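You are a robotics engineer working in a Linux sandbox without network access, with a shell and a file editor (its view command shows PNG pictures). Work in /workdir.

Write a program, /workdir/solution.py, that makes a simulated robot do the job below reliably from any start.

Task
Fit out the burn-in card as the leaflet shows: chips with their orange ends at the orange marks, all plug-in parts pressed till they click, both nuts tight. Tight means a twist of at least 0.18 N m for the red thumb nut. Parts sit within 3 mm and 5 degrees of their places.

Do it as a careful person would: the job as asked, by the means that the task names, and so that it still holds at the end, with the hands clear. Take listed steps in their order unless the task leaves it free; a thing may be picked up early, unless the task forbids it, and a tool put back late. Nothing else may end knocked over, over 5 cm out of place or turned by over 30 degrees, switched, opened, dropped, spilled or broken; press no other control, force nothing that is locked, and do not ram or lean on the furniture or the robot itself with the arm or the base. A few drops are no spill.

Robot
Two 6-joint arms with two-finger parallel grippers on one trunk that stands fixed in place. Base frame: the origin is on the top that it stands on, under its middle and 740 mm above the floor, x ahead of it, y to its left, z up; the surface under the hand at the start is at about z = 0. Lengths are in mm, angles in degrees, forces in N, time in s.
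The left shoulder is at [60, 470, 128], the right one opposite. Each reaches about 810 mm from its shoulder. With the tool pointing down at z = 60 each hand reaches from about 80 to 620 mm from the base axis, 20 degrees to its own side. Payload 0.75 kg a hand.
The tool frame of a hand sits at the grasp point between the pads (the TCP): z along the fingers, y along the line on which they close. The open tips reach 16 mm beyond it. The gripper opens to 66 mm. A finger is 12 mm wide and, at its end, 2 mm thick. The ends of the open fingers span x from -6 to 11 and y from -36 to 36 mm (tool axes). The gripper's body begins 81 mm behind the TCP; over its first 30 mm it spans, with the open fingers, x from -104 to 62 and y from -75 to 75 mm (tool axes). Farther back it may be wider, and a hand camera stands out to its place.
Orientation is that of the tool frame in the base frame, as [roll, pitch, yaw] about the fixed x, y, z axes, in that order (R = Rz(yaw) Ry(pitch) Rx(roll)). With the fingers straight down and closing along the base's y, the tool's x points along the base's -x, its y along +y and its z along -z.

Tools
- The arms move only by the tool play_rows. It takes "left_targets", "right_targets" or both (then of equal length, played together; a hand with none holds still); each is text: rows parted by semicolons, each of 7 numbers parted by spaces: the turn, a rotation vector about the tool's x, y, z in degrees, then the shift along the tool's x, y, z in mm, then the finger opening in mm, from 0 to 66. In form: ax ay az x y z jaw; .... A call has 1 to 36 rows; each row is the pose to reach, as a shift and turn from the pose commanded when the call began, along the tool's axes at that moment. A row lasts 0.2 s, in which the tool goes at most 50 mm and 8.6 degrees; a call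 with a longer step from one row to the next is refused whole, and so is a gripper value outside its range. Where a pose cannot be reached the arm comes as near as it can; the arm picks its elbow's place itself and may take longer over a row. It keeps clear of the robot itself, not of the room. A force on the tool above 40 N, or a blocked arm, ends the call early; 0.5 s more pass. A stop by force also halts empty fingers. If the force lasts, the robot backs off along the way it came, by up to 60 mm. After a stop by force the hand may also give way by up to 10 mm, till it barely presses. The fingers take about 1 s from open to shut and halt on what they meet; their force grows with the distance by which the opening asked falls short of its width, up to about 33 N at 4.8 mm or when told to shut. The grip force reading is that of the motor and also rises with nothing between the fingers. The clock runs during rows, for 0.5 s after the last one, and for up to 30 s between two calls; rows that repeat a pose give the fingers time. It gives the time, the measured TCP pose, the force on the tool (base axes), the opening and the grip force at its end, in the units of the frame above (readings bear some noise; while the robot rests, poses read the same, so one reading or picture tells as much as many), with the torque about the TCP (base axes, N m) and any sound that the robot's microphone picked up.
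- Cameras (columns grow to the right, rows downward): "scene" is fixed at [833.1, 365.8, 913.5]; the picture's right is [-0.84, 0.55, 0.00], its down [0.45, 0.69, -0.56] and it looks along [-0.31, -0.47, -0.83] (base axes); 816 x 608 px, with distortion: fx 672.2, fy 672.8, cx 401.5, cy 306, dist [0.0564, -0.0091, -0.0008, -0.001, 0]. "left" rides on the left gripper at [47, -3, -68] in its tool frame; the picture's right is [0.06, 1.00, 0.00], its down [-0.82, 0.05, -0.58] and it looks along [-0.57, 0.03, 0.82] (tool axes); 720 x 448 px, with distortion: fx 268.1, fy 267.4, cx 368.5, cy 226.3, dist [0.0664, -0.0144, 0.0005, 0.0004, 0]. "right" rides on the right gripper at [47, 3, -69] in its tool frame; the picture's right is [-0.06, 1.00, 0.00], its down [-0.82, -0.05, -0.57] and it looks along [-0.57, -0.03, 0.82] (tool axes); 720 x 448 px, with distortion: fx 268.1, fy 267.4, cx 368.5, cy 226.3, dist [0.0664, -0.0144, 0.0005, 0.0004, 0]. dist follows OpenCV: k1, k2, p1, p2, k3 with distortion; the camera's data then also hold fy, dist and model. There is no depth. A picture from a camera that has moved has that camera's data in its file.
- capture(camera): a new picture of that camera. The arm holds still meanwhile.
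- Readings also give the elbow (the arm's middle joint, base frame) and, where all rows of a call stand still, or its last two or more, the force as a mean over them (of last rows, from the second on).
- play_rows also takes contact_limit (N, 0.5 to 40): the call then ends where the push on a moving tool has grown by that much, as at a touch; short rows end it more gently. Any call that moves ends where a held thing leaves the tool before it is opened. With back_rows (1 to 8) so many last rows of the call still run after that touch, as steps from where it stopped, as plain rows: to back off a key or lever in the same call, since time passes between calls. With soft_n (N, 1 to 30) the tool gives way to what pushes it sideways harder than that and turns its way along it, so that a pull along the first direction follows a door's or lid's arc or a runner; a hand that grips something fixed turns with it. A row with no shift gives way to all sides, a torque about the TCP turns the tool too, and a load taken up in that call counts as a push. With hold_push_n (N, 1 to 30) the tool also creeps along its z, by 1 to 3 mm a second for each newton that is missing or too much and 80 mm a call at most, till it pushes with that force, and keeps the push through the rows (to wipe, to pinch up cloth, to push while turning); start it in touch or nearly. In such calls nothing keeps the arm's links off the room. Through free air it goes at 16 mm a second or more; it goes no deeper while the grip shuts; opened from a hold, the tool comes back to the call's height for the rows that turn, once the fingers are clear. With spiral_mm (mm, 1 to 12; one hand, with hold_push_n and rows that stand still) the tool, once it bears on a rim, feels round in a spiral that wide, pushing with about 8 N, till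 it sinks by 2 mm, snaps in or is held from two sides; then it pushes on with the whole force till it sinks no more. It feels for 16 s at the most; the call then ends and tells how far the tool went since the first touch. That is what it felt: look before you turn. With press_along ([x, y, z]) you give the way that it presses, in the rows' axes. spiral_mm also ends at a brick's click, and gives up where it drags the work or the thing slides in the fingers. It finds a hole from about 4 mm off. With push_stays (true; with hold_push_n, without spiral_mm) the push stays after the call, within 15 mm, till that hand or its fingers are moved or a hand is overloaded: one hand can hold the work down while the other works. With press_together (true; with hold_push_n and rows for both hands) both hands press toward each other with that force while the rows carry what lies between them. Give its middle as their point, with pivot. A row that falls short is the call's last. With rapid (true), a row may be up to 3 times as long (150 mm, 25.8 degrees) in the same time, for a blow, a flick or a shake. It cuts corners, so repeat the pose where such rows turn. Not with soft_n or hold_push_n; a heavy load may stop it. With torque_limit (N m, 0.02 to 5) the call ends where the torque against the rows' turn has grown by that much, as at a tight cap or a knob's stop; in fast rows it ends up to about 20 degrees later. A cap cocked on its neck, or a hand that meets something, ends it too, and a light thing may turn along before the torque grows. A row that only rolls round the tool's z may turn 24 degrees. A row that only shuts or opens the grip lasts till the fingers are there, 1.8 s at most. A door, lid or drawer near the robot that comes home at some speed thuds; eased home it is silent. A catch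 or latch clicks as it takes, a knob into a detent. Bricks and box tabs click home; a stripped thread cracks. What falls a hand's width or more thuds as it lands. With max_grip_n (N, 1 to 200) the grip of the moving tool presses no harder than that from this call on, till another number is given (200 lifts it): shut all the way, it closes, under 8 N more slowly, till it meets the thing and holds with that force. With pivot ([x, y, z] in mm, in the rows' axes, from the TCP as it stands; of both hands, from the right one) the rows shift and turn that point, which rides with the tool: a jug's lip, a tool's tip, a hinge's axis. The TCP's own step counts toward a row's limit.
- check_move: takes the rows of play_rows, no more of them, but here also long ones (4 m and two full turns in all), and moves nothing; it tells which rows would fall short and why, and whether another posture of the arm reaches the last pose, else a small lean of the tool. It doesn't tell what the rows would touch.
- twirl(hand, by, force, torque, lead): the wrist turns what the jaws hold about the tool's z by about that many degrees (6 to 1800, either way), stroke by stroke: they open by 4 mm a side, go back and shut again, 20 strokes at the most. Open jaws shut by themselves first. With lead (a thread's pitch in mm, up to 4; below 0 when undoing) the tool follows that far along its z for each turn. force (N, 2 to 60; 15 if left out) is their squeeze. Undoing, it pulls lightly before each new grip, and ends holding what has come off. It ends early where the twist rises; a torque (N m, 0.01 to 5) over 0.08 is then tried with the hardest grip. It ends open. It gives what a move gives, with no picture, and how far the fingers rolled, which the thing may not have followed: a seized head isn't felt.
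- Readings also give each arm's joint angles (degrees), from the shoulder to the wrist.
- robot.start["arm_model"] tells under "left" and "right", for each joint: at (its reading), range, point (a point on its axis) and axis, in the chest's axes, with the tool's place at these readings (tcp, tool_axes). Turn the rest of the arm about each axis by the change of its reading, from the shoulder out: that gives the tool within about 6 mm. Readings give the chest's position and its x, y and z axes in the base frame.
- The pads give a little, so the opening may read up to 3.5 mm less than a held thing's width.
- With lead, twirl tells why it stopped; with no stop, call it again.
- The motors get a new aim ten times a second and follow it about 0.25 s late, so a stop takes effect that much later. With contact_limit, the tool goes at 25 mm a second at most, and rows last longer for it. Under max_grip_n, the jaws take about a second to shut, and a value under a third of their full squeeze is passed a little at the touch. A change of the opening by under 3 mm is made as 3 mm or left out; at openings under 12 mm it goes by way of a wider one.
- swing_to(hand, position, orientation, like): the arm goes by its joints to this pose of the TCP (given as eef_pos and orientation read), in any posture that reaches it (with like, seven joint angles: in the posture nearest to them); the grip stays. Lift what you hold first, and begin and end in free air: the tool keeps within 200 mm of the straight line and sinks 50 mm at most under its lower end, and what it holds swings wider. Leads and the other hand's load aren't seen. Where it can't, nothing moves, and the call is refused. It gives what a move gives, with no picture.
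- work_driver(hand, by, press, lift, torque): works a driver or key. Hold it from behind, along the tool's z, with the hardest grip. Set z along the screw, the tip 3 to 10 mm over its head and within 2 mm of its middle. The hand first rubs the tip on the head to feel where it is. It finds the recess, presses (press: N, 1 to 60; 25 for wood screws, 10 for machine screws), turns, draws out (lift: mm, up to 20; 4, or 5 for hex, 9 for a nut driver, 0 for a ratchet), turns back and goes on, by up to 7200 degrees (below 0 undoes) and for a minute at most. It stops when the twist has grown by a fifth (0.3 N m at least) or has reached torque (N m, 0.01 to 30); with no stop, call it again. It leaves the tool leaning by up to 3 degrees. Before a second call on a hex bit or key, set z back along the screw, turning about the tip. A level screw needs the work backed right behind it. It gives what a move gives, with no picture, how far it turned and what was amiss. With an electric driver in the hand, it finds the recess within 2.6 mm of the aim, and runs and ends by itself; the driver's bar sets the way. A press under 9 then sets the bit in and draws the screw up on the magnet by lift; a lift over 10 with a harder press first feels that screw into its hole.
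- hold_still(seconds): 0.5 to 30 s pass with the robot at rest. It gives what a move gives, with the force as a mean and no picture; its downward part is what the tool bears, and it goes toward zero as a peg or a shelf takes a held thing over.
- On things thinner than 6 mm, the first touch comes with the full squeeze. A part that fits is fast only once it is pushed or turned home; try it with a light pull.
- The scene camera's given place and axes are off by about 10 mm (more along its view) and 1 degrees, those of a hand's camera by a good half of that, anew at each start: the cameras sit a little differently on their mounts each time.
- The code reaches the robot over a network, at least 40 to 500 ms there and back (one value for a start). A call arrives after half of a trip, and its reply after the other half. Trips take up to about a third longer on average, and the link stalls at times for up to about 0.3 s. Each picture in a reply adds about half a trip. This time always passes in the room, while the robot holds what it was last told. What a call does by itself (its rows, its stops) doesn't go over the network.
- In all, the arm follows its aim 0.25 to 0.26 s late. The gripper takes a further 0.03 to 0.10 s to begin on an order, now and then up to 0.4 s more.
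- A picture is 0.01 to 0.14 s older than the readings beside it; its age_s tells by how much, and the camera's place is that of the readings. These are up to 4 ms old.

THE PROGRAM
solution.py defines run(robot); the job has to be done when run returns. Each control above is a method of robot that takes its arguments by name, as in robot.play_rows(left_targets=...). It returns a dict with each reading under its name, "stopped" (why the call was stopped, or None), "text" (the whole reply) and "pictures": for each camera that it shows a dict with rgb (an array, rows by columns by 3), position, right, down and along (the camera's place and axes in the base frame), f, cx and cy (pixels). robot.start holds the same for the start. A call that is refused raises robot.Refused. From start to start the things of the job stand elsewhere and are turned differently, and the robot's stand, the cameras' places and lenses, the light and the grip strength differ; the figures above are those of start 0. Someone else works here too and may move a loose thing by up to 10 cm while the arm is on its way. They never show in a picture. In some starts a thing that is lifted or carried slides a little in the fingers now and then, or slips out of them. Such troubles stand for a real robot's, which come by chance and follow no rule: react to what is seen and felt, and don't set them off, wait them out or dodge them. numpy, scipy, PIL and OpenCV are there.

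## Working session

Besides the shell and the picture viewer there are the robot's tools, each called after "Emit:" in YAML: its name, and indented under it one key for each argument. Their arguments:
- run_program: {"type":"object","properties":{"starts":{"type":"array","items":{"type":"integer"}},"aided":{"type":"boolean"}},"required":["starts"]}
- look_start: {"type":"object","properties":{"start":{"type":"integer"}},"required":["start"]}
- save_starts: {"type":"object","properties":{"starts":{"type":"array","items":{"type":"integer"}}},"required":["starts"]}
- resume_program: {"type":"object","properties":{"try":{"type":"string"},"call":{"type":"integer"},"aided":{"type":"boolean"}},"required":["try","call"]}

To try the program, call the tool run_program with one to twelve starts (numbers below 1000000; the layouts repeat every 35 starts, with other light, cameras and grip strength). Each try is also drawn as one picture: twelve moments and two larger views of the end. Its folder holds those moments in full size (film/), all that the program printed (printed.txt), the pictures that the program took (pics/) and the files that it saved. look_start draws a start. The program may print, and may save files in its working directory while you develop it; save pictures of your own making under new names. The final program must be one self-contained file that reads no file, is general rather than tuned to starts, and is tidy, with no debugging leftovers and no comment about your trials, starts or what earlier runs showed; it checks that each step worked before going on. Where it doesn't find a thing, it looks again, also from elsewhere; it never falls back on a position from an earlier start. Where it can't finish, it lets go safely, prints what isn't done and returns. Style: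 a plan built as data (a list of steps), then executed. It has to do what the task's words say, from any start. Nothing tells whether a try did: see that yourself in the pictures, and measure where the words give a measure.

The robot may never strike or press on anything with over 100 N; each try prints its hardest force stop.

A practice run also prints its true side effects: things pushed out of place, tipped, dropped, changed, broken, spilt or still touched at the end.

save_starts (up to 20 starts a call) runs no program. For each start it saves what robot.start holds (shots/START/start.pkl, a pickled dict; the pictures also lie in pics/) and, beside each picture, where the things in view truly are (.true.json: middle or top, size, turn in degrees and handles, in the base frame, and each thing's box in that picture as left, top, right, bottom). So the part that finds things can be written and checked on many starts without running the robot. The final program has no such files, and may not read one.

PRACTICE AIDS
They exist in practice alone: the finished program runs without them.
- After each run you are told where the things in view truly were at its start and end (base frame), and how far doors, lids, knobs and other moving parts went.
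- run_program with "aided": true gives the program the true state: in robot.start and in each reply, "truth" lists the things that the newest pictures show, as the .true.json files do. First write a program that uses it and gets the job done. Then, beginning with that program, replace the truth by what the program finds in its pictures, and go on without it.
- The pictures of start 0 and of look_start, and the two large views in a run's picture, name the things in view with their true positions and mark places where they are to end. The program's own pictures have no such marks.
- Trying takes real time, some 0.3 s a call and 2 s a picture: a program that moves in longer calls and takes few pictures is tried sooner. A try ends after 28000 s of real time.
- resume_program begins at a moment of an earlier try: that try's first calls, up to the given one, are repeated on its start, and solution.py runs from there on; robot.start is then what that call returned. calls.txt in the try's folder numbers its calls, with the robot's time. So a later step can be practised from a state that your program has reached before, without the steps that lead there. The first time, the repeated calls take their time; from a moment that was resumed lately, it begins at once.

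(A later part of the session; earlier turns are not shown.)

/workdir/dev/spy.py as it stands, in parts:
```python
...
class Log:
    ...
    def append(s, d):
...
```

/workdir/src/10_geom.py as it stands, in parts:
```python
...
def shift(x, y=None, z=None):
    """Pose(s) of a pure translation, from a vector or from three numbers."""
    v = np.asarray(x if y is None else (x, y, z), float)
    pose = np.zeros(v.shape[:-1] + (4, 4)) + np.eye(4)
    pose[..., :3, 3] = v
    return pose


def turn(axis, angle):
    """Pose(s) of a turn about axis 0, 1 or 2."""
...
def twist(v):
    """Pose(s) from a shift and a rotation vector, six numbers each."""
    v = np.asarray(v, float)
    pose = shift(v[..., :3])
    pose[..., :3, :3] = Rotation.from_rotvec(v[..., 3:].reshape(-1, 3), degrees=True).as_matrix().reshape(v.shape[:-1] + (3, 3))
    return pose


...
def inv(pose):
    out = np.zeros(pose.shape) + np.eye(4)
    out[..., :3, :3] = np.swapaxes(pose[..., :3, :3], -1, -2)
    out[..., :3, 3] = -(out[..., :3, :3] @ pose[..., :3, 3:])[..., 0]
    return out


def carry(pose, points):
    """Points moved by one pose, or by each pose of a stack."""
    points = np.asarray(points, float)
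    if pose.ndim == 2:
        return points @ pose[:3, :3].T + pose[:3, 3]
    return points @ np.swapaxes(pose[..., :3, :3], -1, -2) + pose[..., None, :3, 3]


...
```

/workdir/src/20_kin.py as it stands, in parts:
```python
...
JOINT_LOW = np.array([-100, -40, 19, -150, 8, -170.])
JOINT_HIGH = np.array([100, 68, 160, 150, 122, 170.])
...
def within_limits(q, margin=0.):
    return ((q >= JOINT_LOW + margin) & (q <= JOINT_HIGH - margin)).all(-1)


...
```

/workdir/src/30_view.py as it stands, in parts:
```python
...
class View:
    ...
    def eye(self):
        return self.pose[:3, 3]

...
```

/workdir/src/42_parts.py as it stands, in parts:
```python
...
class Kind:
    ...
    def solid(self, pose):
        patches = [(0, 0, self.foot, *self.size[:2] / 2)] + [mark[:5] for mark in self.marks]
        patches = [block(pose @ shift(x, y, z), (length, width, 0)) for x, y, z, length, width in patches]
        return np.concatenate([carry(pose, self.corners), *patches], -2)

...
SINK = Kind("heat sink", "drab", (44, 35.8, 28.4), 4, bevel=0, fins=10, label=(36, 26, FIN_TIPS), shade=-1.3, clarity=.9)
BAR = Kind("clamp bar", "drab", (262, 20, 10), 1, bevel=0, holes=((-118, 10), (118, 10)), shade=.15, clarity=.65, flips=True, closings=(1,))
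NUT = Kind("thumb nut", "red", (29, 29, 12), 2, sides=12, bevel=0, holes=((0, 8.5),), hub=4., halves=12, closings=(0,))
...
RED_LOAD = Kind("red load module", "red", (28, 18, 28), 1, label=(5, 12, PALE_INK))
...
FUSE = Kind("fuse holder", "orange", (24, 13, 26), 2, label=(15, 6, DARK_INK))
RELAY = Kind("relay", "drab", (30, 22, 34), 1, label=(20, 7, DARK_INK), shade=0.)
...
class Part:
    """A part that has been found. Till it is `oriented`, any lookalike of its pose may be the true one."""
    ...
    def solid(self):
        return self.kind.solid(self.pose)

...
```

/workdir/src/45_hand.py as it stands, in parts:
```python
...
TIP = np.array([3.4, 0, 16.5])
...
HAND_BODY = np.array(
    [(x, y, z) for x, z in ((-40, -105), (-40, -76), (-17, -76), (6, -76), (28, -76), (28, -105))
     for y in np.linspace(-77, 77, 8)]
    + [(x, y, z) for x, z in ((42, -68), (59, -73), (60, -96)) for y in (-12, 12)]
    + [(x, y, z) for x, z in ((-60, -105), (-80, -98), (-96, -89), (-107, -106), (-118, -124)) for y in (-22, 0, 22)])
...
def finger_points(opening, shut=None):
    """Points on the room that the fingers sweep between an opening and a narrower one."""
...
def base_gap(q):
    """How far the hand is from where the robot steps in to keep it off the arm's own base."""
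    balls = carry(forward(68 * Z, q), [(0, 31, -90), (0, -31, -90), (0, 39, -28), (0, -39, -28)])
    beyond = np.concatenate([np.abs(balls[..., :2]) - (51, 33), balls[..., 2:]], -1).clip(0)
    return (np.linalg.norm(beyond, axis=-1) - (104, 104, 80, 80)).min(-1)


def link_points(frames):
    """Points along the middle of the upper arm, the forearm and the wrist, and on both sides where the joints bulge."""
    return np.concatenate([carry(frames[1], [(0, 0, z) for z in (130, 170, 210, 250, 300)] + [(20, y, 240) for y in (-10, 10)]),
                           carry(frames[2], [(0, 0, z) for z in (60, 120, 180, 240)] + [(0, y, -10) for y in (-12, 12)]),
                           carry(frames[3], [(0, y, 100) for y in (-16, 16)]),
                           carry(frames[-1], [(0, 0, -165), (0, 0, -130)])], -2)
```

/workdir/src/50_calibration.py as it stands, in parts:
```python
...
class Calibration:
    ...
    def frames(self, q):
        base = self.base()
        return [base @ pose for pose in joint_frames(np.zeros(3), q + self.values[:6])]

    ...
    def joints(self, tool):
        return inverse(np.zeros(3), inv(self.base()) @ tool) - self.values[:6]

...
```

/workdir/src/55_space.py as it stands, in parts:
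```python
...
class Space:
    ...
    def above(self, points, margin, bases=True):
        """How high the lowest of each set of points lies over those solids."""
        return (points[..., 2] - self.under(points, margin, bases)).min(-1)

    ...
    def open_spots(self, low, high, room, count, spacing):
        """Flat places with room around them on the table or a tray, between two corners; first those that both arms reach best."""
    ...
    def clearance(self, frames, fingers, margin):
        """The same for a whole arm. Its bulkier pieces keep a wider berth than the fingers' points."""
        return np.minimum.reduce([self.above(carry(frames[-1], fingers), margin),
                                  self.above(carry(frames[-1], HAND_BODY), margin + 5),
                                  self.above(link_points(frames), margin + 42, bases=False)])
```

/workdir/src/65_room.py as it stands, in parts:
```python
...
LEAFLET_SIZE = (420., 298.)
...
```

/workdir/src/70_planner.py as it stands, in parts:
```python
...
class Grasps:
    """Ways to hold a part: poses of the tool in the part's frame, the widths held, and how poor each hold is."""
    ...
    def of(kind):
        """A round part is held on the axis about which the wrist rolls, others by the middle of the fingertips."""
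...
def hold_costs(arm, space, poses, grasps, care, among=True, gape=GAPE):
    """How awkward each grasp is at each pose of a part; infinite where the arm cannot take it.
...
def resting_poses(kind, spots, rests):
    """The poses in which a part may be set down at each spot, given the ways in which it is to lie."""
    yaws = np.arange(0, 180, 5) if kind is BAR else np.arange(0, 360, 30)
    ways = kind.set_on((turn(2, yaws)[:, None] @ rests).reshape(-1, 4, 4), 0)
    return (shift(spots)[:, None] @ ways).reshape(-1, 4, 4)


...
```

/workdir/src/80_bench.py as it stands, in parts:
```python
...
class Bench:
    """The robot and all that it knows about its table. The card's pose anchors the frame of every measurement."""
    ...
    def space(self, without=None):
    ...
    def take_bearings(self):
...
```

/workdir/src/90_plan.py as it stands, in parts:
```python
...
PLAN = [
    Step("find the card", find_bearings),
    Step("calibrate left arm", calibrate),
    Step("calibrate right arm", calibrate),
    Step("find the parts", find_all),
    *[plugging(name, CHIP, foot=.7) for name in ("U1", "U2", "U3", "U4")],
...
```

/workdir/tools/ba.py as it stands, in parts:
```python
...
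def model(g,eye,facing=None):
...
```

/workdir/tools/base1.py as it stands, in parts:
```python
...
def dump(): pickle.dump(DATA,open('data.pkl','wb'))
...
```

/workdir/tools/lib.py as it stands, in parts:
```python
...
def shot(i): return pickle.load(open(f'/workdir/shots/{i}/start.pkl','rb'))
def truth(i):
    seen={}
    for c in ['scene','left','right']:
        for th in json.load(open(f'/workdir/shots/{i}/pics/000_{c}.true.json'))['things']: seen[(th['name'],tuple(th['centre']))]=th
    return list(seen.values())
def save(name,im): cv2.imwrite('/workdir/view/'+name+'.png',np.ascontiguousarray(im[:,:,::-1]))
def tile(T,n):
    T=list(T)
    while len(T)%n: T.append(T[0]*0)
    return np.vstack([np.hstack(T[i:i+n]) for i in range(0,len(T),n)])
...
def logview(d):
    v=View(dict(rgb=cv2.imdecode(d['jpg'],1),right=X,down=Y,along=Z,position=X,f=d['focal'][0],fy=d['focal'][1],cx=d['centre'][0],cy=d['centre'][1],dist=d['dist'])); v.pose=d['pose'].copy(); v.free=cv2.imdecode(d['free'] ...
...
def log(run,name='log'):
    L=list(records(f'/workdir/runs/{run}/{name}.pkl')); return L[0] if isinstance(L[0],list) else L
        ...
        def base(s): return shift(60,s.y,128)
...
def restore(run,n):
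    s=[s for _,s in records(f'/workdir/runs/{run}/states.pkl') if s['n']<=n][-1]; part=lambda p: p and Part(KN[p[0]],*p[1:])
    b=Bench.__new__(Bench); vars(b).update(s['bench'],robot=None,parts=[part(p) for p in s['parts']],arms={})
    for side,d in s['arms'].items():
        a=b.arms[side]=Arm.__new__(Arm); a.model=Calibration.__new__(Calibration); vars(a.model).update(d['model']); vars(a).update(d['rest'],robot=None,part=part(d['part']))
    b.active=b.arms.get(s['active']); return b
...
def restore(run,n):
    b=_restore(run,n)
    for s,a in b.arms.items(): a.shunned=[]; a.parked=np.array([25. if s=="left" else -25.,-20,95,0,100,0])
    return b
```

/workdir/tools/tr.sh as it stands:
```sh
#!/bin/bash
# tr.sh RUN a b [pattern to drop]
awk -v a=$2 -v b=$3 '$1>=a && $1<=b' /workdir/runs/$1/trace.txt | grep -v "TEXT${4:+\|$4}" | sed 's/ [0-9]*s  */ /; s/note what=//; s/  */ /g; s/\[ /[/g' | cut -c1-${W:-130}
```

```bash
cd /workdir/tools; ls ../shots | tr '\n' ' '; ls ../runs | grep -E "^029" | tr '\n' ' '; sed -n 1,60p ../src/40_card.py; sed -n '/^def leaflet_solids/,/^def find_table/p' ../src/*.py | head -90
```

```text
0 1 10 11 12 13 14 15 16 17 18 19 2 20 21 22 23 24 25 26 27 28 29 3 30 31 32 33 34 4 5 6 7 8 9 029_start39 
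# ---------------------------------------------------------------- the card

BOARD_Z = 23.6
BOARD_SIZE = (185., 264.5)
CARD_SIZE = (190., 270., BOARD_Z)
STUD_TOP = 92.
STUDS = {"S1": (-55., -118.), "S2": (-55., 118.)}
CHANNELS = (-75., -25., 25., 75.)
MARK = (-30.3, 5.5, 30.5)  # the orange mark of each channel: x, length, width
# Sockets by name: middle (x, y), outer size (x, y) and height, in the card's frame.
SOCKETS = {
    **{f"U{k + 1}": (-55., y, 42., 34., 5.7) for k, y in enumerate(CHANNELS)},
    **{f"R{k + 1}": (8., y, 36., 26., 8.6) for k, y in enumerate(CHANNELS)},
    "F1": (64., -100., 21., 32., 8.6), "F2": (64., -58., 21., 32., 8.6),
    "J1": (64., -8., 32., 21., 8.6), "J2": (64., 34., 32., 21., 8.6),
    "K1": (64., 94., 30., 38., 8.6),
}
WHITE, BLACK, ORANGE, GREEN = (.5, 0, .5), (0, -1, 0), (1, -.5, -.5), (-1, 1, 0)


def rectangle(x, y, z, length, width, counts, tint):
    """The four sides of a level rectangle, each as (outward, middle, edges)."""
    for outward, count in zip((X, -X, Y, -Y), counts):
        middle = np.array([x, y, z]) + outward * (length / 2, width / 2, 0)
        half = np.cross(Z, outward) * (length / 2, width / 2, 0)
        yield outward, middle, Edges.line(middle - half, middle + half, outward, count, tint)


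def card_outline():
    """All edges of the card, and for each point on which side of its wall the eye has to be (0: any)."""
    pieces = []
    for name, (x, y, length, width, height) in SOCKETS.items():
        black = name.startswith("U")
        top = rectangle(x, y, BOARD_Z + height, length, width, [4] * 4, BLACK if black else WHITE)
        pieces += [(e, -1 if black else 0) for _, _, e in top]
        if black:
            pieces += [(e, 1) for _, _, e in rectangle(x, y, BOARD_Z, length, width, [4] * 4, BLACK)]
            pieces += [(e, 0) for _, _, e in rectangle(MARK[0], y, BOARD_Z, *MARK[1:], [3, 0, 1, 1], ORANGE)]
    pieces += [(e, 0) for _, _, e in rectangle(0, 0, BOARD_Z, *BOARD_SIZE, [24, 24, 18, 18], GREEN)]
    return Edges.join([e for e, _ in pieces]), np.concatenate([np.full(len(e.points), s) for e, s in pieces])


CARD_EDGES, CARD_EDGE_SIDES = card_outline()


def card_edges(eye):
    return CARD_EDGES.only(CARD_EDGE_SIDES * ((eye - CARD_EDGES.points) * CARD_EDGES.outward).sum(1) >= 0)

def leaflet_solids(foot):
    width, length = LEAFLET_SIZE
    return [block(foot @ LEAFLET_LEAN @ shift(0, 0, s), (6, width + 6, 12)) for s in np.arange(5, length + 5, 10)]


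def tray_solids(pose, size, height=TRAY_RIM):
    rims = [block(pose @ shift(outward * (np.array([*size, 0]) / 2 - 2.5) + height / 2 * Z),
                  np.where(outward, 5, (*size, height))) for outward in (X, -X, Y, -Y)]
    return rims + [block(pose @ shift(0, 0, TRAY_FLOOR / 2), (*size, TRAY_FLOOR))]


def card_solids(card):
    blocks = [(0, 0, *CARD_SIZE)] + [(x, y, 8, 8, STUD_TOP) for x, y in STUDS.values()]
    blocks += [(x, y, length, width, BOARD_Z + height) for x, y, length, width, height in SOCKETS.values()]
    blocks += [(17, y, 28, 12, BOARD_Z + 10) for y in (-120, 120)]  # capacitors
    return [block(card @ shift(x, y, top / 2), (length, width, top)) for x, y, length, width, top in blocks]


# ---------------------------------------------------------------- finding and measuring parts


def match(view, kind, poses):
    """For each pose: how well the colours in and around the part's outline agree, and what share of it shows."""
    eyes = carry(inv(poses), [view.eye])[:, 0]
    rims = kind.rims.only(slice(None, None, 2))
    rim = kind.facing(eyes)[:, ::2].prod(-1) < 0
    across = unit(np.cross(rims.along, rims.points - eyes[:, None]))
    across *= np.sign((across * rims.outward).sum(-1, keepdims=True))
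    width = 2.2 * np.maximum(1, np.linalg.norm(eyes, axis=1) / view.focal[0])[:, None, None]
    inner, outer = (view.project(carry(poses, rims.points + way * width * across)) for way in (-1, 1))
    shown = rim * view.sample(inner, view.free, nearest=True) * view.sample(outer, view.free, nearest=True)
    inside, outside = (view.sample(pixels, view.likeness(kind.colour)) / 100 for pixels in (inner, outer))
    step = ramp(np.linalg.norm(view.sample(inner) - view.sample(outer), axis=-1), 10, 45)
    score = ((.5 * inside + .5 * (inside - outside).clip(0) * step + .2 * step) * shown).sum(1) / (1.2 * shown.sum(1) + 1e-6)
    for x, y, z, length, width, colour in kind.marks:
        pixels = view.project(carry(poses, block(shift(x, y, z), (.5 * length, .6 * width, 0))[::2]))
        marked = view.sample(pixels, view.likeness(colour)).mean(1) / 100
        score += .3 * (marked - .7) * (unit(eyes)[:, 2] > .3) - .04 * (unit(eyes)[:, 2] <= .3)
    return score - .12 * (kind.squat and not kind.marks) * (np.abs(poses[:, 2, 2]) < .7), shown.sum(1) / rim.sum(1).clip(1)


def off_shade(view, kind, pose):
    """By how much the part's upper face is too bright or too dark for its kind, against the ground: from 0 to 1."""
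    if kind.shade is None:
        return 0.
    solid = kind.solid(pose)
    top = solid[np.argsort(-solid[:, 2])[:kind.sides]]
    ring = pose[:3, 3] + carry(turn(2, np.arange(0, 360, 20)), [(min(kind.size[0], 40), 0, 0)])[:, 0]
    inside, around = (view.sample(view.project(points)).max(1) for points in ((top + top.mean(0)) / 2, ring))
    ground = max(np.percentile(around, 65), .7 * np.percentile(view.rgb[::8, ::8].max(2), 85))
    return ramp(abs(np.log((np.median(inside) + 8) / (ground + 8)) - kind.shade), .2 if kind.shade > -.5 else .55, 1.2)


def agreement(view, kind, pose):
    """The match in one picture, from 0 to about 1, or None where it shows too little of the place."""
    (score,), (shown,) = match(view, kind, pose[None])
    return score - .8 * off_shade(view, kind, pose) if shown > (.2 if kind is BAR else .55) else None


def showing(views, point, most):
    """The pictures that show a point best."""
    views = [view for view in views if view.shows(point + 8 * CORNERS).mean() > .5]
    return sorted(views, key=lambda view: np.linalg.norm(view.eye - point) / view.focal[0])[:most]


def fit_part(views, kind, pose, spread, coarse=(6, 4, 2)):
    """Fits by colour first, which shadows do not disturb, and then by the edges themselves."""
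    rough = fit_edges([view.tinted(kind.colour) for view in views], kind.silhouette, pose, spread, coarse, least=8.)
    return fit_edges(views, kind.edges, rough.pose, spread, (2.5, 2, 2), least=4., prior=pose)


def seeds(view, colour, floor):
    """Points at the middles of those blobs of a colour that may be parts, widest first. `floor` tells the height at a point."""
    colour, radius = ("tan", 2.3) if colour == "chip" else (colour, 4.)
    pixels = np.stack(np.meshgrid(*(np.arange(n) for n in view.free.shape[::-1])), -1)
    mask = view.likeness(colour) > 50
    mask = cv2.morphologyEx(mask.astype(np.uint8), cv2.MORPH_OPEN, np.ones((3, 3)))
    depth = cv2.distanceTransform(cv2.morphologyEx(mask, cv2.MORPH_CLOSE, np.ones((7, 7))) & view.free, cv2.DIST_L2, 5)
    depth = cv2.GaussianBlur(depth, (0, 0), 2)
    peaks = pixels[(depth >= cv2.dilate(depth, np.ones((13, 13)))) & (depth > 1.2)]
    if not len(peaks):
        return np.zeros((0, 3))
    points = view.at_height(peaks, np.array([[floor(point) + 12] for point in view.at_height(peaks, 30)]))
    wide = depth[peaks[:, 1], peaks[:, 0]] * np.linalg.norm(points - view.eye, axis=1) / view.focal[0]
    return points[np.argsort(-wide)][(np.sort(wide)[::-1] > radius) & (np.sort(wide)[::-1] < 36)]


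def merit(views, kind, pose):
    """How well a pose explains the pictures by colours and edges, from 0 to about 1. Each picture may be a little off."""
    fits = [fit_edges([view], kind.edges, pose, (1.2, 1.2, 1.2, .3, .3, .3), (3, 2), least=4.) for view in views]
```

```bash
cd /workdir/tools; cat > benches.py <<'EOF'
from lib import *
def nominal(i):
    s=shot(i)
    class R:
        start=s
        def capture(self,camera): return s
    b=Bench(R()); b.take_bearings()
    t=[th for th in truth(i) if th['name']=='burn-in card'][0]
    fix=shift(*t['centre'][:2],0)@inv(b.card)
    b.card=fix@b.card; b.leaflet=fix@b.leaflet; b.trays=[(fix@p,z) for p,z in b.trays]; b.robot=None
    for a in b.arms.values(): a.robot=None
    return b
if __name__=='__main__':
    B={}
    for i in range(35):
        try: b=nominal(i)
        except Exception as e: print(i,'ERR',e); continue
        B[i]=dict(card=b.card,leaflet=b.leaflet,trays=b.trays,table=b.table)
    pickle.dump(B,open('/tmp/rooms.pkl','wb'))
EOF
python benches.py; cat > a_.py <<'EOF'
from lib import *
B=pickle.load(open('/tmp/rooms.pkl','rb'))
class R: start=shot(0)
for i,r in B.items():
    b=Bench(R()); vars(b).update(r); x,y=b.card[:2,3]; arms=list(b.arms.values())
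    b.parts=[Part(s.kind,b.card@s.seat,True,s.name) for s in PLAN if s.kind in (SINK,BAR)]
    sp=b.space(); out=[]
    for kind,room in ((NUT,27.5),(NUT,21),(FUSE,25),(RELAY,28)):
        S=sp.open_spots((x-220,y-400),(x+120,y+400),room,60,15); S=S[np.abs(S[:,1])<170]
        if not len(S): out.append('none'); continue
        P=resting_poses(kind,S,[np.eye(4)]); g=Grasps.of(kind)
        C=np.array([hold_costs(a,sp,P,g,.25).min(1).reshape(len(S),-1) for a in arms])
        both=S[np.isfinite(C).all(0).any(1)]
        out.append('%d[%d %d]'%(len(both),both[:,1].min(initial=999),both[:,1].max(initial=-999)))
    print(i,b.card[:2,3],'gap %.0f y %.0f yaw %.0f'%(x-b.leaflet[0,3],b.leaflet[1,3]-y,np.degrees(b.leaflet[1,0])),*out,flush=True)
EOF
time python a_.py
```

```text
0 [ 475. -170.] gap 201 y 46 yaw -5 33[-144 104] 36[-133 97] 40[-141 116] 42[-145 89]
1 [475. -70.] gap 173 y -55 yaw 1 2[-63 -48] 5[-63 -24] 7[-93 0] 7[-93 0]
2 [425. -20.] gap 154 y 58 yaw 2 0[999 -999] 5[-15 46] 9[-31 96] 0[999 -999]
3 [ 475. -170.] gap 184 y 41 yaw -4 5[-81 44] 9[-89 26] 10[-97 56] 15[-112 59]
4 [475. -70.] gap 187 y -16 yaw -0 28[-124 32] 27[-131 39] 32[-113 58] 34[-154 60]
5 [ 475. -170.] gap 195 y 85 yaw 2 24[-137 73] 31[-133 81] 32[-152 70] 31[-153 73]
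6 [ 475. -120.] gap 169 y 40 yaw -1 4[-48 0] 10[-56 0] 11[-94 44] 10[-94 44]
7 [ 475. -120.] gap 199 y 71 yaw 2 38[-138 75] 44[-135 118] 46[-154 107] 43[-168 110]
8 [425. -20.] gap 169 y 28 yaw -1 10[-76 63] 24[-76 71] 13[-92 94] 13[-76 109]
9 [ 475. -120.] gap 209 y -35 yaw -0 17[-135 -23] 13[-105 -15] 19[-120 -15] 22[-135 -15]
10 [425. -20.] gap 148 y 51 yaw 6 0[999 -999] 3[-15 15] 1[71 71] 0[999 -999]
11 [ 475. -120.] gap 164 y 19 yaw 4 2[-46 -31] 4[-46 -7] 8[-93 45] 8[-93 45]
12 [425. -20.] gap 159 y 75 yaw 2 6[-16 62] 6[-16 62] 11[-63 94] 5[28 91]
13 [475. -70.] gap 203 y -30 yaw 2 35[-138 38] 36[-124 45] 40[-150 54] 41[-156 60]
14 [475. -70.] gap 173 y -30 yaw 4 5[-92 -30] 10[-90 -7] 14[-108 24] 9[-123 0]
15 [ 475. -170.] gap 197 y 47 yaw -4 28[-107 77] 29[-126 55] 34[-128 86] 31[-108 91]
16 [475. -70.] gap 209 y -18 yaw -3 46[-150 68] 52[-135 75] 53[-143 90] 53[-165 91]
17 [425. -20.] gap 159 y 29 yaw -1 6[-30 47] 6[-30 47] 10[-60 78] 9[-60 63]
18 [475. -70.] gap 188 y 13 yaw 0 31[-112 57] 36[-130 54] 36[-128 68] 37[-159 60]
19 [425. -20.] gap 153 y -0 yaw 1 0[999 -999] 5[-45 16] 10[-91 48] 0[999 -999]
20 [ 475. -170.] gap 184 y 83 yaw 3 31[-122 32] 30[-120 30] 39[-136 34] 35[-106 41]
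Still running in the background as job /tmp/bash_jobs.1000/610621b8d289 (pid 3444).
```

```bash
cd /workdir/tools; cat /tmp/bash_jobs.1000/610621b8d289/stdout | tail -15; W=200 ./tr.sh 031_start135 1105 1170;  W=200 ./tr.sh 031_start135 85 125;  grep STOP ../runs/031_start120/trace.txt | cut -c1-150
```

```text
8 [425. -20.] gap 169 y 28 yaw -1 10[-76 63] 24[-76 71] 13[-92 94] 13[-76 109]
9 [ 475. -120.] gap 209 y -35 yaw -0 17[-135 -23] 13[-105 -15] 19[-120 -15] 22[-135 -15]
10 [425. -20.] gap 148 y 51 yaw 6 0[999 -999] 3[-15 15] 1[71 71] 0[999 -999]
11 [ 475. -120.] gap 164 y 19 yaw 4 2[-46 -31] 4[-46 -7] 8[-93 45] 8[-93 45]
12 [425. -20.] gap 159 y 75 yaw 2 6[-16 62] 6[-16 62] 11[-63 94] 5[28 91]
13 [475. -70.] gap 203 y -30 yaw 2 35[-138 38] 36[-124 45] 40[-150 54] 41[-156 60]
14 [475. -70.] gap 173 y -30 yaw 4 5[-92 -30] 10[-90 -7] 14[-108 24] 9[-123 0]
15 [ 475. -170.] gap 197 y 47 yaw -4 28[-107 77] 29[-126 55] 34[-128 86] 31[-108 91]
16 [475. -70.] gap 209 y -18 yaw -3 46[-150 68] 52[-135 75] 53[-143 90] 53[-165 91]
17 [425. -20.] gap 159 y 29 yaw -1 6[-30 47] 6[-30 47] 10[-60 78] 9[-60 63]
18 [475. -70.] gap 188 y 13 yaw 0 31[-112 57] 36[-130 54] 36[-128 68] 37[-159 60]
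19 [425. -20.] gap 153 y -0 yaw 1 0[999 -999] 5[-45 16] 10[-91 48] 0[999 -999]
20 [ 475. -170.] gap 184 y 83 yaw 3 31[-122 32] 30[-120 30] 39[-136 34] 35[-106 41]
21 [ 475. -120.] gap 163 y 91 yaw 1 3[-30 0] 3[-30 0] 9[-60 106] 8[-60 109]
22 [425. -70.] gap 163 y -1 yaw 1 6[-75 0] 6[-75 0] 10[-91 80] 10[-91 48]
1105 hold [-0. 0.2 -0.1 0.2 -0.9 -0.4] [1.1 -0.1 -1.6 0.4 0.2 -0.1] [(44, 44), (38, 45)]
1105 touch below=3.3 corner=3.1 error=[-0.5 -0.5 -3.3 -0.4 0.5 0.1] clicked=False
1106 press force=14 strayed=[-0. 0.2 -3. ] read=[5.1 3.2 18.9] clicked=True
1106 pressed left=1.2 clicked=True
1109 == check R1
1111 card [0.2 0.9 -0.6 0.1 0. -0. ] 179 205
1111 stance off=[-0. 0. 0.6 -0.1 0.6 0.3] hits=29 seen=29
1111 == red load module at R2
1115 refit red lo n2 m0.93 tilt0 [176.3 -400.5 9.2] moved 1
1115 label kind=red load module sharpness=[-0.6 1.5 -0.2 0.7] contrast=[1. 45. 0. 0.]
1115 move red load module [176.3 -400.5 8.8] z [1. 0.3 0. ] NONE
1117 refit red lo n1 m0.85 tilt0 [175.7 -400.4 8.4] moved 1
1117 pry skew=[0. 0. 0. 0. -40. 0.] cost=2.1
1142 pick error=[2.4 0.5 1.2 0. -1.5 0.4] depth=12.4
1144 MISHAP the fingers did not close on the red load module as they should
1144 == recover
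1145 == red load module at R2
1149 refit red lo n2 m0.89 tilt1 [161.2 -392.6 8.8] moved 16
1149 label kind=red load module sharpness=[1. 0.1 0.8 -0.7] contrast=[45. 1. 0. 0.]
1149 move red load module [161.2 -392.6 8.8] z [0.9 0.4 -0. ] NONE
1151 refit red lo n1 m0.88 tilt1 [161.1 -392.5 8.5] moved 0
1151 pry skew=[0. 0. 0. 0. -40. 0.] cost=4.7
1152 MISHAP the right arm did not get where it was sent
1152 == recover
1153 == red load module at R2
1157 refit red lo n1 m0.88 tilt1 [161.1 -392.6 8.6] moved 0
1157 move red load module [161.1 -392.6 8.8] z [0.9 0.4 0. ] NONE
1159 refit red lo n1 m0.88 tilt1 [161.3 -392.4 8.7] moved 0
1159 pry skew=[0. 0. 0. 0. -40. 0.] cost=4.7
1160 MISHAP the right arm did not get where it was sent
1160 == recover
1161 == red load module at R2
1165 refit red lo n1 m0.88 tilt1 [161.1 -392.4 8.6] moved 0
1165 move red load module [161.1 -392.4 8.8] z [0.9 0.4 0. ] NONE
1167 refit red lo n1 m0.88 tilt1 [161.2 -392.5 8.7] moved 0
1167 pry skew=[0. 0. 0. 0. -40. 0.] cost=4.7
1168 MISHAP the right arm did not get where it was sent
1168 == recover
1169 == check R2
1169 MISHAP nothing is fitted at R2
1169 == recover
1170 == check R2
1170 MISHAP nothing is fitted at R2
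1170 == recover
1170 == check R2
1170 MISHAP nothing is fitted at R2
1170 == recover
1170 == check R2
1170 MISHAP nothing is fitted at R2
86 refit chip n2 m0.82 tilt2 [602.2 -365.5 14.8] moved 1
86 label kind=chip sharpness=[1.9 -1.7 -1.7 1.9] contrast=[10. 6. 0. 0.]
86 move chip [602.2 -365.5 14.3] z [-0. 0. 1.] right w34 [0. 0. 2.] 0>0 c0.8 final
103 pick error=[-0.9 -0.2 2.1 0.1 -0.2 0.2] depth=6.7
105 MISHAP the fingers did not close on the chip as they should
105 == recover
106 == chip at U1
110 refit chip n2 m-0.02 tilt5 [600.9 -365.2 14.6] moved 1
110 MISHAP the chip is not where it was
110 == recover
117 found kind=chip at=[602.6 -408.2 14.4] score=83.5 kept=True
117 == chip at U1
121 refit chip n2 m0.53 tilt15 [603.1 -408.3 13.8] moved 1
123 refit chip n3 m0.87 tilt1 [602.7 -408.3 14.2] moved 1
123 label kind=chip sharpness=[1.9 -1.7 -1.7 1.9] contrast=[10. 3. 0. 0.]
123 move chip [602.7 -408.3 14.3] z [0. -0. 1.] right w34 [0. 0. 2.] 0>0 c0.9 final
228 442s STOP play_rows stopped in row 3 (right hand): the force on the tool passed its limit at 42 N (the readings are from after the stop); the comm
244 465s STOP play_rows stopped in row 3 (right hand): the force on the tool passed its limit at 48 N (the readings are from after the stop); the comm
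259 487s STOP play_rows stopped in row 2 (right hand): the force on the tool passed its limit at 48 N (the readings are from after the stop); the comm
```

```bash
cd /workdir/tools; cat > a_.py <<'EOF'
from lib import *
L=log('031_start135'); room=[d for d in L if d.get('tag')=='room'][0]
T=[logview(d).rgb for d in L if d.get('tag')=='view' and 1111<d['n']<1150]
save('a',tile(T[:6],2))
print([ (d['n'],d['who']) for d in L if d.get('tag')=='view' and 1111<d['n']<1150])
b=restore('031_start135',1111); print(b.leaflet[:3,3],b.leaflet[:3,0],LEAFLET_SIZE,b.arms['right'].model.base()[:3,3],[ (p.kind.name,p.pose[:3,3].round()) for p in b.parts if not p.site and p.pose[1,3]<0],b.trays)
print(JOINT_LOW,JOINT_HIGH)
EOF
python a_.py; cat ../src/20_kin.py ../src/45_hand.py | grep -v "^$" | head -150
```

```text
[(1113, 'look_at'), (1115, 'look_at'), (1117, 'look_at'), (1119, 'pick'), (1147, 'look_at'), (1149, 'look_at')]
[ 269.76 -118.05    0.  ] [0.99 0.15 0.  ] (420.0, 298.0) [  44.17 -472.82  128.24] [('red load module', array([ 176., -401.,   10.])), ('blue load module', array([ 379., -494.,   17.])), ('white load module', array([ 315., -393.,    9.]))] [(array([[  -1.  ,    0.  ,    0.  ,  496.32],
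       [  -0.  ,   -1.  ,    0.  , -462.33],
       [   0.  ,    0.  ,    1.  ,    0.  ],
       [   0.  ,    0.  ,    0.  ,    1.  ]]), (300.0, 272.0)), (array([[ -1.  ,  -0.01,   0.  , 481.31],
       [  0.01,  -1.  ,   0.  , 148.22],
       [  0.  ,   0.  ,   1.  ,   0.  ],
       [  0.  ,   0.  ,   0.  ,   1.  ]]), (300.0, 282.0))]
[-100.  -40.   19. -150.    8. -170.] [100.  68. 160. 150. 122. 170.]
# ---------------------------------------------------------------- kinematics
JOINT_AXES = (2, 1, 1, 2, 1, 2)
LINKS = shift([(0, 0, 0), (59.55, 0, 300), (0, 0, 200), (0, 0, 100), (0, 0, 0), (0, 0, 199.75)])
JOINT_LOW = np.array([-100, -40, 19, -150, 8, -170.])
JOINT_HIGH = np.array([100, 68, 160, 150, 122, 170.])
def joint_frames(shoulder, q):
    """The frame of each joint after its turn, and last that of the tool."""
    pose, frames = shift(shoulder), []
    for k, axis in enumerate(JOINT_AXES):
        frames.append(pose @ turn(axis, q[..., k]))
        pose = frames[-1] @ LINKS[k]
    return frames + [pose]
def forward(shoulder, q):
    return joint_frames(shoulder, q)[-1]
def inverse(shoulder, tool):
    """Joint angles (elbow up, wrist unflipped) for tool pose(s); NaN where out of reach."""
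    wrist = (tool @ inv(LINKS[5]))[..., :3, 3] - shoulder
    upper, fore = np.linalg.norm(LINKS[1, :3, 3]), LINKS[2, 2, 3] + LINKS[3, 2, 3]
    crook = np.arctan2(LINKS[1, 0, 3], LINKS[1, 2, 3])
    span = np.linalg.norm(wrist, axis=-1)
    with np.errstate(invalid="ignore"):
        lift = np.arccos((upper ** 2 + span ** 2 - fore ** 2) / (2 * upper * span))
        bend = np.arccos((span ** 2 - upper ** 2 - fore ** 2) / (2 * upper * fore))
    q = [heading(wrist), np.degrees(np.arccos(wrist[..., 2] / span) - lift - crook), np.degrees(bend + crook)]
    rest = inv(turn(2, q[0]) @ turn(1, q[1] + q[2])) @ tool
    q += [heading(rest[..., :3, 2]), np.degrees(np.arccos(np.clip(rest[..., 2, 2], -1, 1))),
          np.degrees(np.arctan2(rest[..., 2, 1], -rest[..., 2, 0]))]
    return np.stack(q, -1)
def within_limits(q, margin=0.):
    return ((q >= JOINT_LOW + margin) & (q <= JOINT_HIGH - margin)).all(-1)
def stretch(q):
    """How unsteady the arm is for being stretched: 0 with a square elbow, and 1 when that is 20 degrees from straight."""
    return (1 / np.sin(np.radians(np.clip(q[..., 2] - 11, 5, 90))) - 1) ** 1.5 / 3
def jacobian(shoulder, q):
    """The tool's nudge for one degree of each joint, as columns."""
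    return offset(forward(shoulder, q), forward(shoulder, q + .01 * np.eye(6))).T / .01
def joints_near(shoulder, q, tool):
    """Refines coarse joint angles by the finer reading of the tool's pose."""
    slopes = jacobian(shoulder, q)
    return q + slopes.T @ np.linalg.solve(slopes @ slopes.T + .05 * np.eye(6), offset(forward(shoulder, q), tool))
# ---------------------------------------------------------------- the hand
OPEN = 66.
TIP = np.array([3.4, 0, 16.5])
# Each finger as its camera sees it, y counted outward from the pad: knuckle, tip (three corners), inner rim.
FINGER_OUTLINES = {
    -1: np.array([(15.9, 18.9, -22), (8., 2.4, 16.5), (8., -.2, 16.5), (-1.5, -.3, 16.5), (-20.1, 4.9, -35)]),
    1: np.array([(16.5, 18.5, -22), (8.5, 1.4, 16.9), (8.5, .3, 16.9), (-1.2, .1, 16.3), (-19.8, 5.4, -35)]),
}
# Sections through a finger: z, least and greatest x, thickness.
FINGER_SECTIONS = ((16.5, -1.5, 8.3, 2.3), (11, -3.5, 9.5, 5), (5.5, -5.5, 10.5, 7.5), (0, -7, 11.5, 10),
                   (-8, -10.5, 13, 13), (-16, -14, 15, 16.5), (-25, -18, 17, 20), (-35, -22, 20, 24),
                   (-47, -27, 25, 29), (-60, -30, 28, 29))
HAND_BODY = np.array(
    [(x, y, z) for x, z in ((-40, -105), (-40, -76), (-17, -76), (6, -76), (28, -76), (28, -105))
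     for y in np.linspace(-77, 77, 8)]
    + [(x, y, z) for x, z in ((42, -68), (59, -73), (60, -96)) for y in (-12, 12)]
    + [(x, y, z) for x, z in ((-60, -105), (-80, -98), (-96, -89), (-107, -106), (-118, -124)) for y in (-22, 0, 22)])
# The line of sight that runs just clear of the fingertips, as a frame whose z points along it.
SIGHT = shift(47, 0, -68) @ turn(1, -18)
def finger_outline(side, opening):
    return (FINGER_OUTLINES[side] + (0, opening / 2, 0)) * (1, side, 1)
def finger_edges(opening):
    pieces, dark = [], (-.33,) * 3
    for side in (-1, 1):
        knuckle, outer, inner, lower, rim = finger_outline(side, opening)
        pieces += [Edges.line(outer, knuckle, (1, side, 1), 14, dark, .9),
                   Edges.line(inner, lower, (0, -side, .5), 5, dark, .7),
                   Edges.line(lower, rim, (-.5, -side, 0), 14, dark, .9)]
    return Edges.join(pieces)
def mask_fingers(view, tool, opening, margin):
    """Marks the pixels that the hand itself takes up."""
    view.free[:4] = 0
    for side in (-1, 1):
        pixels = view.project(carry(tool, finger_outline(side, opening)))
        below = pixels[-1] + 600 * unit(pixels[-1] - pixels[-2])
        beside = pixels[0] + (600 * side, -10)
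        shape = np.round(np.vstack([beside, pixels, below, (beside[0], below[1])])).astype(np.int32)
        cv2.fillPoly(view.free, [shape], 0)
        cv2.polylines(view.free, [shape], True, 0, 2 * margin)
def finger_points(opening, shut=None):
    """Points on the room that the fingers sweep between an opening and a narrower one."""
    inner = (opening if shut is None else shut) / 2
    points = []
    for z, low, high, thickness in FINGER_SECTIONS:
        outer = opening / 2 + thickness
        points += [(x, outer, z) for x in np.linspace(low, high, 2 + int((high - low) / 12))]
        points += [(x, y, z) for x in (low, high) for y in (inner, (inner + outer) / 2)]
    return np.vstack([points, np.array(points) * (1, -1, 1)])
def base_gap(q):
    """How far the hand is from where the robot steps in to keep it off the arm's own base."""
    balls = carry(forward(68 * Z, q), [(0, 31, -90), (0, -31, -90), (0, 39, -28), (0, -39, -28)])
    beyond = np.concatenate([np.abs(balls[..., :2]) - (51, 33), balls[..., 2:]], -1).clip(0)
    return (np.linalg.norm(beyond, axis=-1) - (104, 104, 80, 80)).min(-1)
def link_points(frames):
    """Points along the middle of the upper arm, the forearm and the wrist, and on both sides where the joints bulge."""
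    return np.concatenate([carry(frames[1], [(0, 0, z) for z in (130, 170, 210, 250, 300)] + [(20, y, 240) for y in (-10, 10)]),
                           carry(frames[2], [(0, 0, z) for z in (60, 120, 180, 240)] + [(0, y, -10) for y in (-12, 12)]),
                           carry(frames[3], [(0, y, 100) for y in (-16, 16)]),
                           carry(frames[-1], [(0, 0, -165), (0, 0, -130)])], -2)
```

View /workdir/view/a.png

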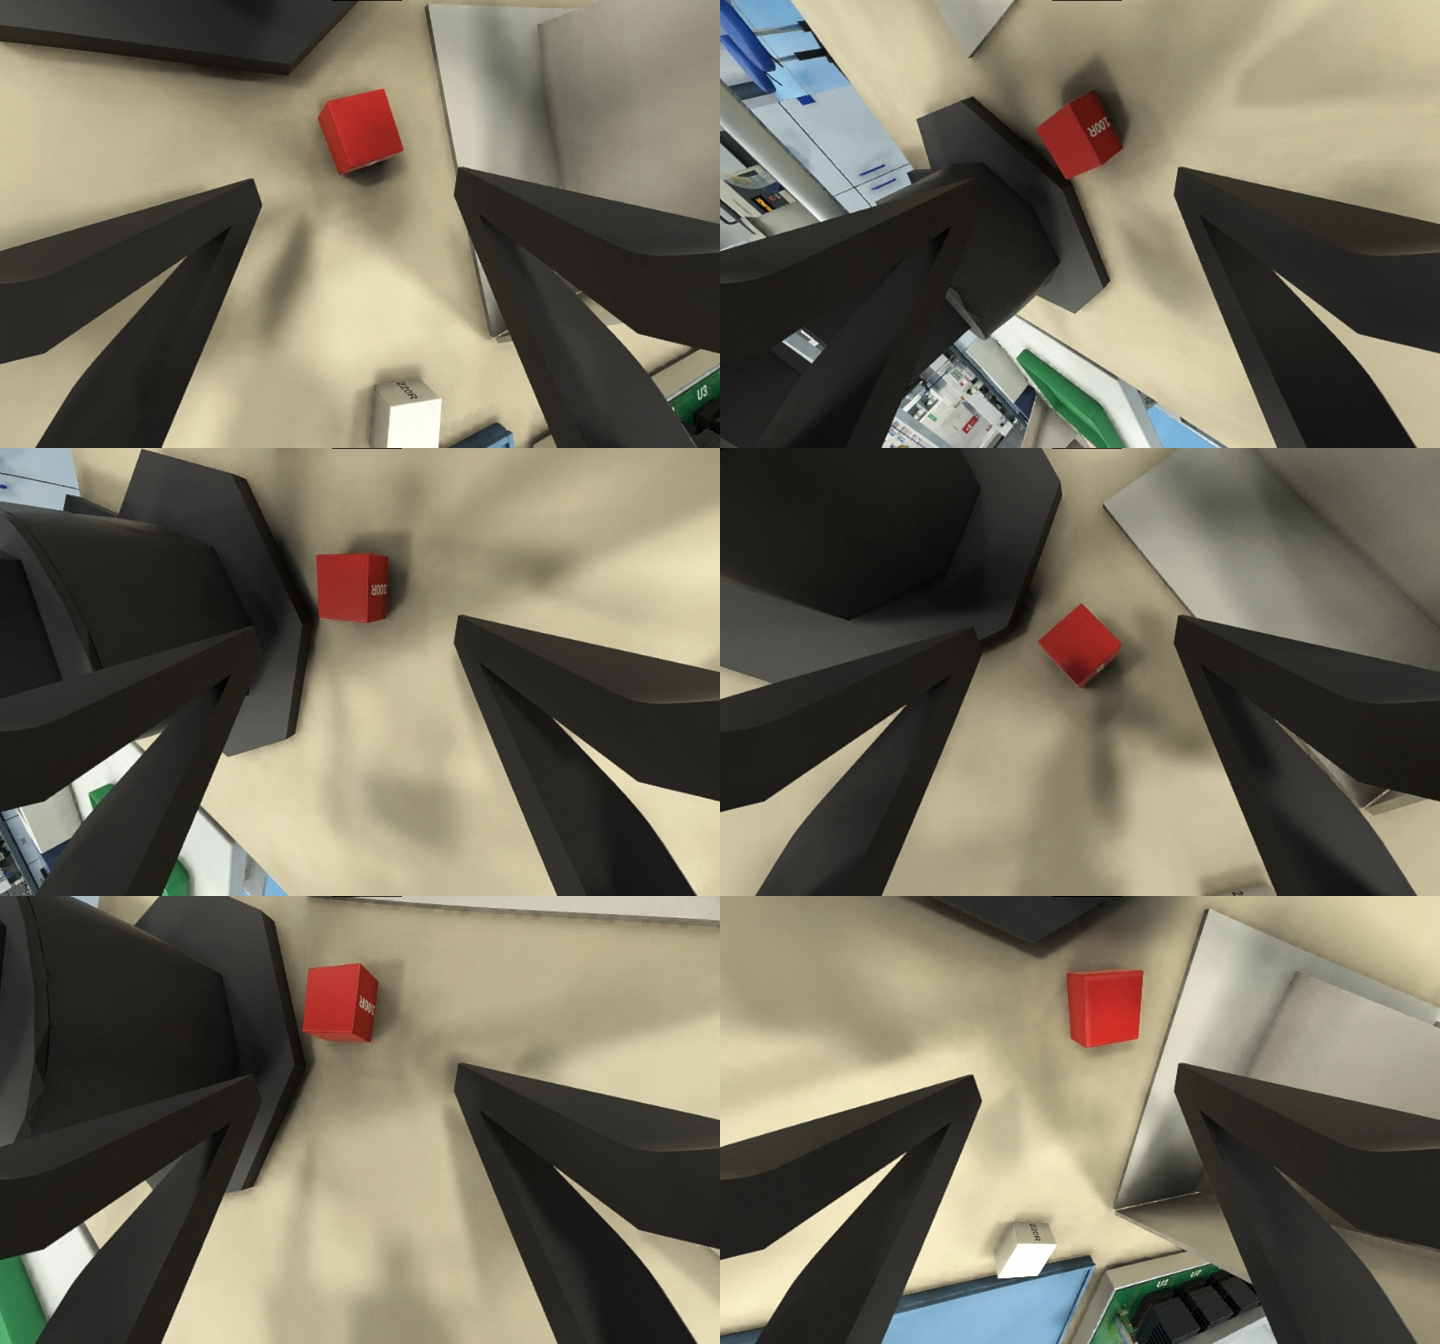

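```bash
cd /workdir/tools; cat /tmp/bash_jobs.1000/610621b8d289/stdout | tail -n +24; cat > a_.py <<'EOF'
from lib import *
for run,n in (('031_start135',1111),('031_start135',1153)):
    b=restore(run,n); p=[p for p in b.parts if p.kind is RED_LOAD][0]; sp=b.space(p); arm=b.arms['right']; print(p.pose[:3,3])
    yaw,lean,az=(v.ravel() for v in np.meshgrid(np.arange(0,360,15),np.arange(0,46,7.5),np.arange(0,360,30)))
    R=turn(2,az)@turn(1,180+lean)@turn(2,yaw)@shift(-TIP)
    for ang in range(0,360,30):
        d=turn(2,ang)[:3,0]; back=((p.solid()-p.pose[:3,3])@-d).max()+8
        ok=np.ones(len(R),bool)
        for s,h in ((0,30),(0,0),(25,0),(50,0)):
            T=shift(p.pose[:3,3]*(1,1,0)+(s-back)*d+(8+h)*Z)@R; q=arm.model.joints(T); g=within_limits(q,2); q=np.where(g[:,None],q,arm.parked)
            ok&=g&(base_gap(q)>8)&((b.space() if s==0 else sp).clearance(arm.model.frames(q),finger_points(0),2)>0)
        end=shift(45*d)@p.pose
        print(ang,ok.sum(),lean[ok].min(initial=99),'free',sp.above(carry(shift(np.arange(10,60,10)[:,None]*d)@p.pose,p.kind.skin),0).min().round(1),'grasp at end',hold_costs(arm,sp,end@p.kind.equals,Grasps.of(p.kind),.25).min().round(2))
EOF
python a_.py
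```

```text
23 [475. -70.] gap 196 y -46 yaw -4 26[-129 23] 31[-143 25] 35[-158 52] 31[-129 45]
24 [ 475. -120.] gap 169 y -3 yaw 3 2[-60 -45] 5[-60 -23] 7[-90 0] 8[-90 13]
[ 175.88 -400.72    9.85]
0 0 99.0 free 0.1 grasp at end 1.27
30 0 99.0 free 0.1 grasp at end 1.91
60 0 99.0 free -205.3 grasp at end inf
90 4 37.5 free -265.8 grasp at end inf
120 0 99.0 free -266.0 grasp at end inf
150 1 45.0 free 0.1 grasp at end inf
180 0 99.0 free -24.7 grasp at end inf
210 1 45.0 free -24.7 grasp at end inf
240 0 99.0 free -24.6 grasp at end inf
270 0 99.0 free 0.1 grasp at end 0.43
300 0 99.0 free 0.1 grasp at end 0.24
330 0 99.0 free 0.1 grasp at end 1.88
[ 161.05 -392.52    8.83]
0 0 99.0 free 0.0 grasp at end 2.29
30 0 99.0 free 0.0 grasp at end inf
60 0 99.0 free -250.4 grasp at end inf
90 0 99.0 free -267.7 grasp at end inf
120 0 99.0 free -267.7 grasp at end inf
150 0 99.0 free 0.0 grasp at end inf
180 0 99.0 free -25.0 grasp at end inf
210 0 99.0 free -170.0 grasp at end inf
240 0 99.0 free -25.0 grasp at end inf
270 0 99.0 free 0.0 grasp at end inf
300 0 99.0 free 0.0 grasp at end inf
330 0 99.0 free 0.0 grasp at end inf
```

```bash
cd /workdir/tools; cat > a_.py <<'EOF'
from lib import *
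for run,n in (('031_start135',1111),('031_start135',1153),('030_start100',1100)):
    b=restore(run,n); p=[p for p in b.parts if p.kind is RED_LOAD][0]; sp=b.space(p); arm=b.arms['right']; print(p.pose[:3,3])
    yaw,lean,az=(v.ravel() for v in np.meshgrid(np.arange(0,360,15),np.arange(0,46,7.5),np.arange(0,360,30)))
    R=turn(2,az)@turn(1,180+lean)@turn(2,yaw)@shift(-TIP)
    T=shift(p.pose[:3,3]*(1,1,0)+18*Z)@R; q=arm.model.joints(T); g=within_limits(q,2); q=np.where(g[:,None],q,arm.parked)
    c=sp.clearance(arm.model.frames(q),finger_points(0),2); bg=base_gap(q); ok=g&(c>0)&(bg>8)
    print('top',g.sum(),(g&(c>0)).sum(),(g&(bg>8)).sum(),ok.sum(),lean[ok].min(initial=99),bg[ok].max(initial=0))
    G=Grasps.of(p.kind)
    for sk in [(0,0,0),(0,10,0),(0,-10,0),(0,-20,0),(10,0,0),(-10,0,0),(0,0,10),(0,0,-10),(0,0,20),(0,0,-20),(20,0,0),(-20,0,0)]:
        T=p.pose@twist([0,0,0,*sk])@G.poses; q=arm.model.joints(T); g=within_limits(q,2)&(np.abs(T[:,2,1])<.4)&(T[:,2,2]<-.4); q=q[g]; T=T[g]; F=arm.model.frames(q)
        f=sp.above(carry(F[-1],finger_points(36,28)),2); h=sp.above(carry(F[-1],HAND_BODY),7); h0=sp.above(carry(F[-1],HAND_BODY),0); l=sp.above(link_points(F),44,bases=False); bg=base_gap(q)
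        print(sk,len(q),'fing',(f>0).sum(),'+gap',((f>0)&(bg>0)).sum(),'+links',((f>0)&(bg>0)&(l>0)).sum(),'+body',((f>0)&(bg>0)&(h>0)).sum(),'body0',((f>0)&(bg>0)&(h0>0)&(l>0)).sum())
EOF
python a_.py
```

```text
[ 175.88 -400.72    9.85]
top 1264 94 375 26 22.5 30.381358915948084
(0, 0, 0) 258 fing 128 +gap 30 +links 30 +body 0 body0 0
(0, 10, 0) 256 fing 123 +gap 9 +links 9 +body 0 body0 0
(0, -10, 0) 227 fing 124 +gap 62 +links 62 +body 0 body0 0
(0, -20, 0) 194 fing 118 +gap 66 +links 66 +body 0 body0 0
(10, 0, 0) 134 fing 26 +gap 24 +links 24 +body 0 body0 0
(-10, 0, 0) 252 fing 114 +gap 24 +links 24 +body 0 body0 0
(0, 0, 10) 300 fing 102 +gap 0 +links 0 +body 0 body0 0
(0, 0, -10) 257 fing 132 +gap 32 +links 32 +body 0 body0 0
(0, 0, 20) 312 fing 103 +gap 0 +links 0 +body 0 body0 0
(0, 0, -20) 293 fing 119 +gap 19 +links 19 +body 6 body0 11
(20, 0, 0) 106 fing 22 +gap 22 +links 22 +body 0 body0 0
(-20, 0, 0) 264 fing 68 +gap 25 +links 25 +body 0 body0 0
[ 161.05 -392.52    8.83]
top 1205 45 204 2 45.0 15.44230208193288
(0, 0, 0) 232 fing 33 +gap 0 +links 0 +body 0 body0 0
(0, 10, 0) 198 fing 14 +gap 0 +links 0 +body 0 body0 0
(0, -10, 0) 255 fing 74 +gap 0 +links 0 +body 0 body0 0
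(0, -20, 0) 240 fing 72 +gap 0 +links 0 +body 0 body0 0
(10, 0, 0) 134 fing 0 +gap 0 +links 0 +body 0 body0 0
(-10, 0, 0) 264 fing 45 +gap 0 +links 0 +body 0 body0 0
(0, 0, 10) 216 fing 22 +gap 0 +links 0 +body 0 body0 0
(0, 0, -10) 268 fing 22 +gap 0 +links 0 +body 0 body0 0
(0, 0, 20) 252 fing 38 +gap 12 +links 12 +body 0 body0 0
(0, 0, -20) 282 fing 25 +gap 0 +links 0 +body 0 body0 0
(20, 0, 0) 103 fing 0 +gap 0 +links 0 +body 0 body0 0
(-20, 0, 0) 288 fing 13 +gap 0 +links 0 +body 0 body0 0
[ 196.62 -421.66    8.83]
top 1265 84 381 23 30.0 30.064570906673325
(0, 0, 0) 263 fing 93 +gap 0 +links 0 +body 0 body0 0
(0, 10, 0) 252 fing 102 +gap 0 +links 0 +body 0 body0 0
(0, -10, 0) 225 fing 77 +gap 47 +links 47 +body 0 body0 0
(0, -20, 0) 207 fing 83 +gap 62 +links 62 +body 0 body0 0
(10, 0, 0) 265 fing 76 +gap 0 +links 0 +body 0 body0 0
(-10, 0, 0) 145 fing 1 +gap 0 +links 0 +body 0 body0 0
(0, 0, 10) 252 fing 122 +gap 27 +links 27 +body 0 body0 0
(0, 0, -10) 312 fing 95 +gap 0 +links 0 +body 0 body0 0
(0, 0, 20) 308 fing 115 +gap 21 +links 21 +body 0 body0 4
(0, 0, -20) 312 fing 100 +gap 0 +links 0 +body 0 body0 0
(20, 0, 0) 276 fing 33 +gap 0 +links 0 +body 0 body0 0
(-20, 0, 0) 123 fing 0 +gap 0 +links 0 +body 0 body0 0
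```

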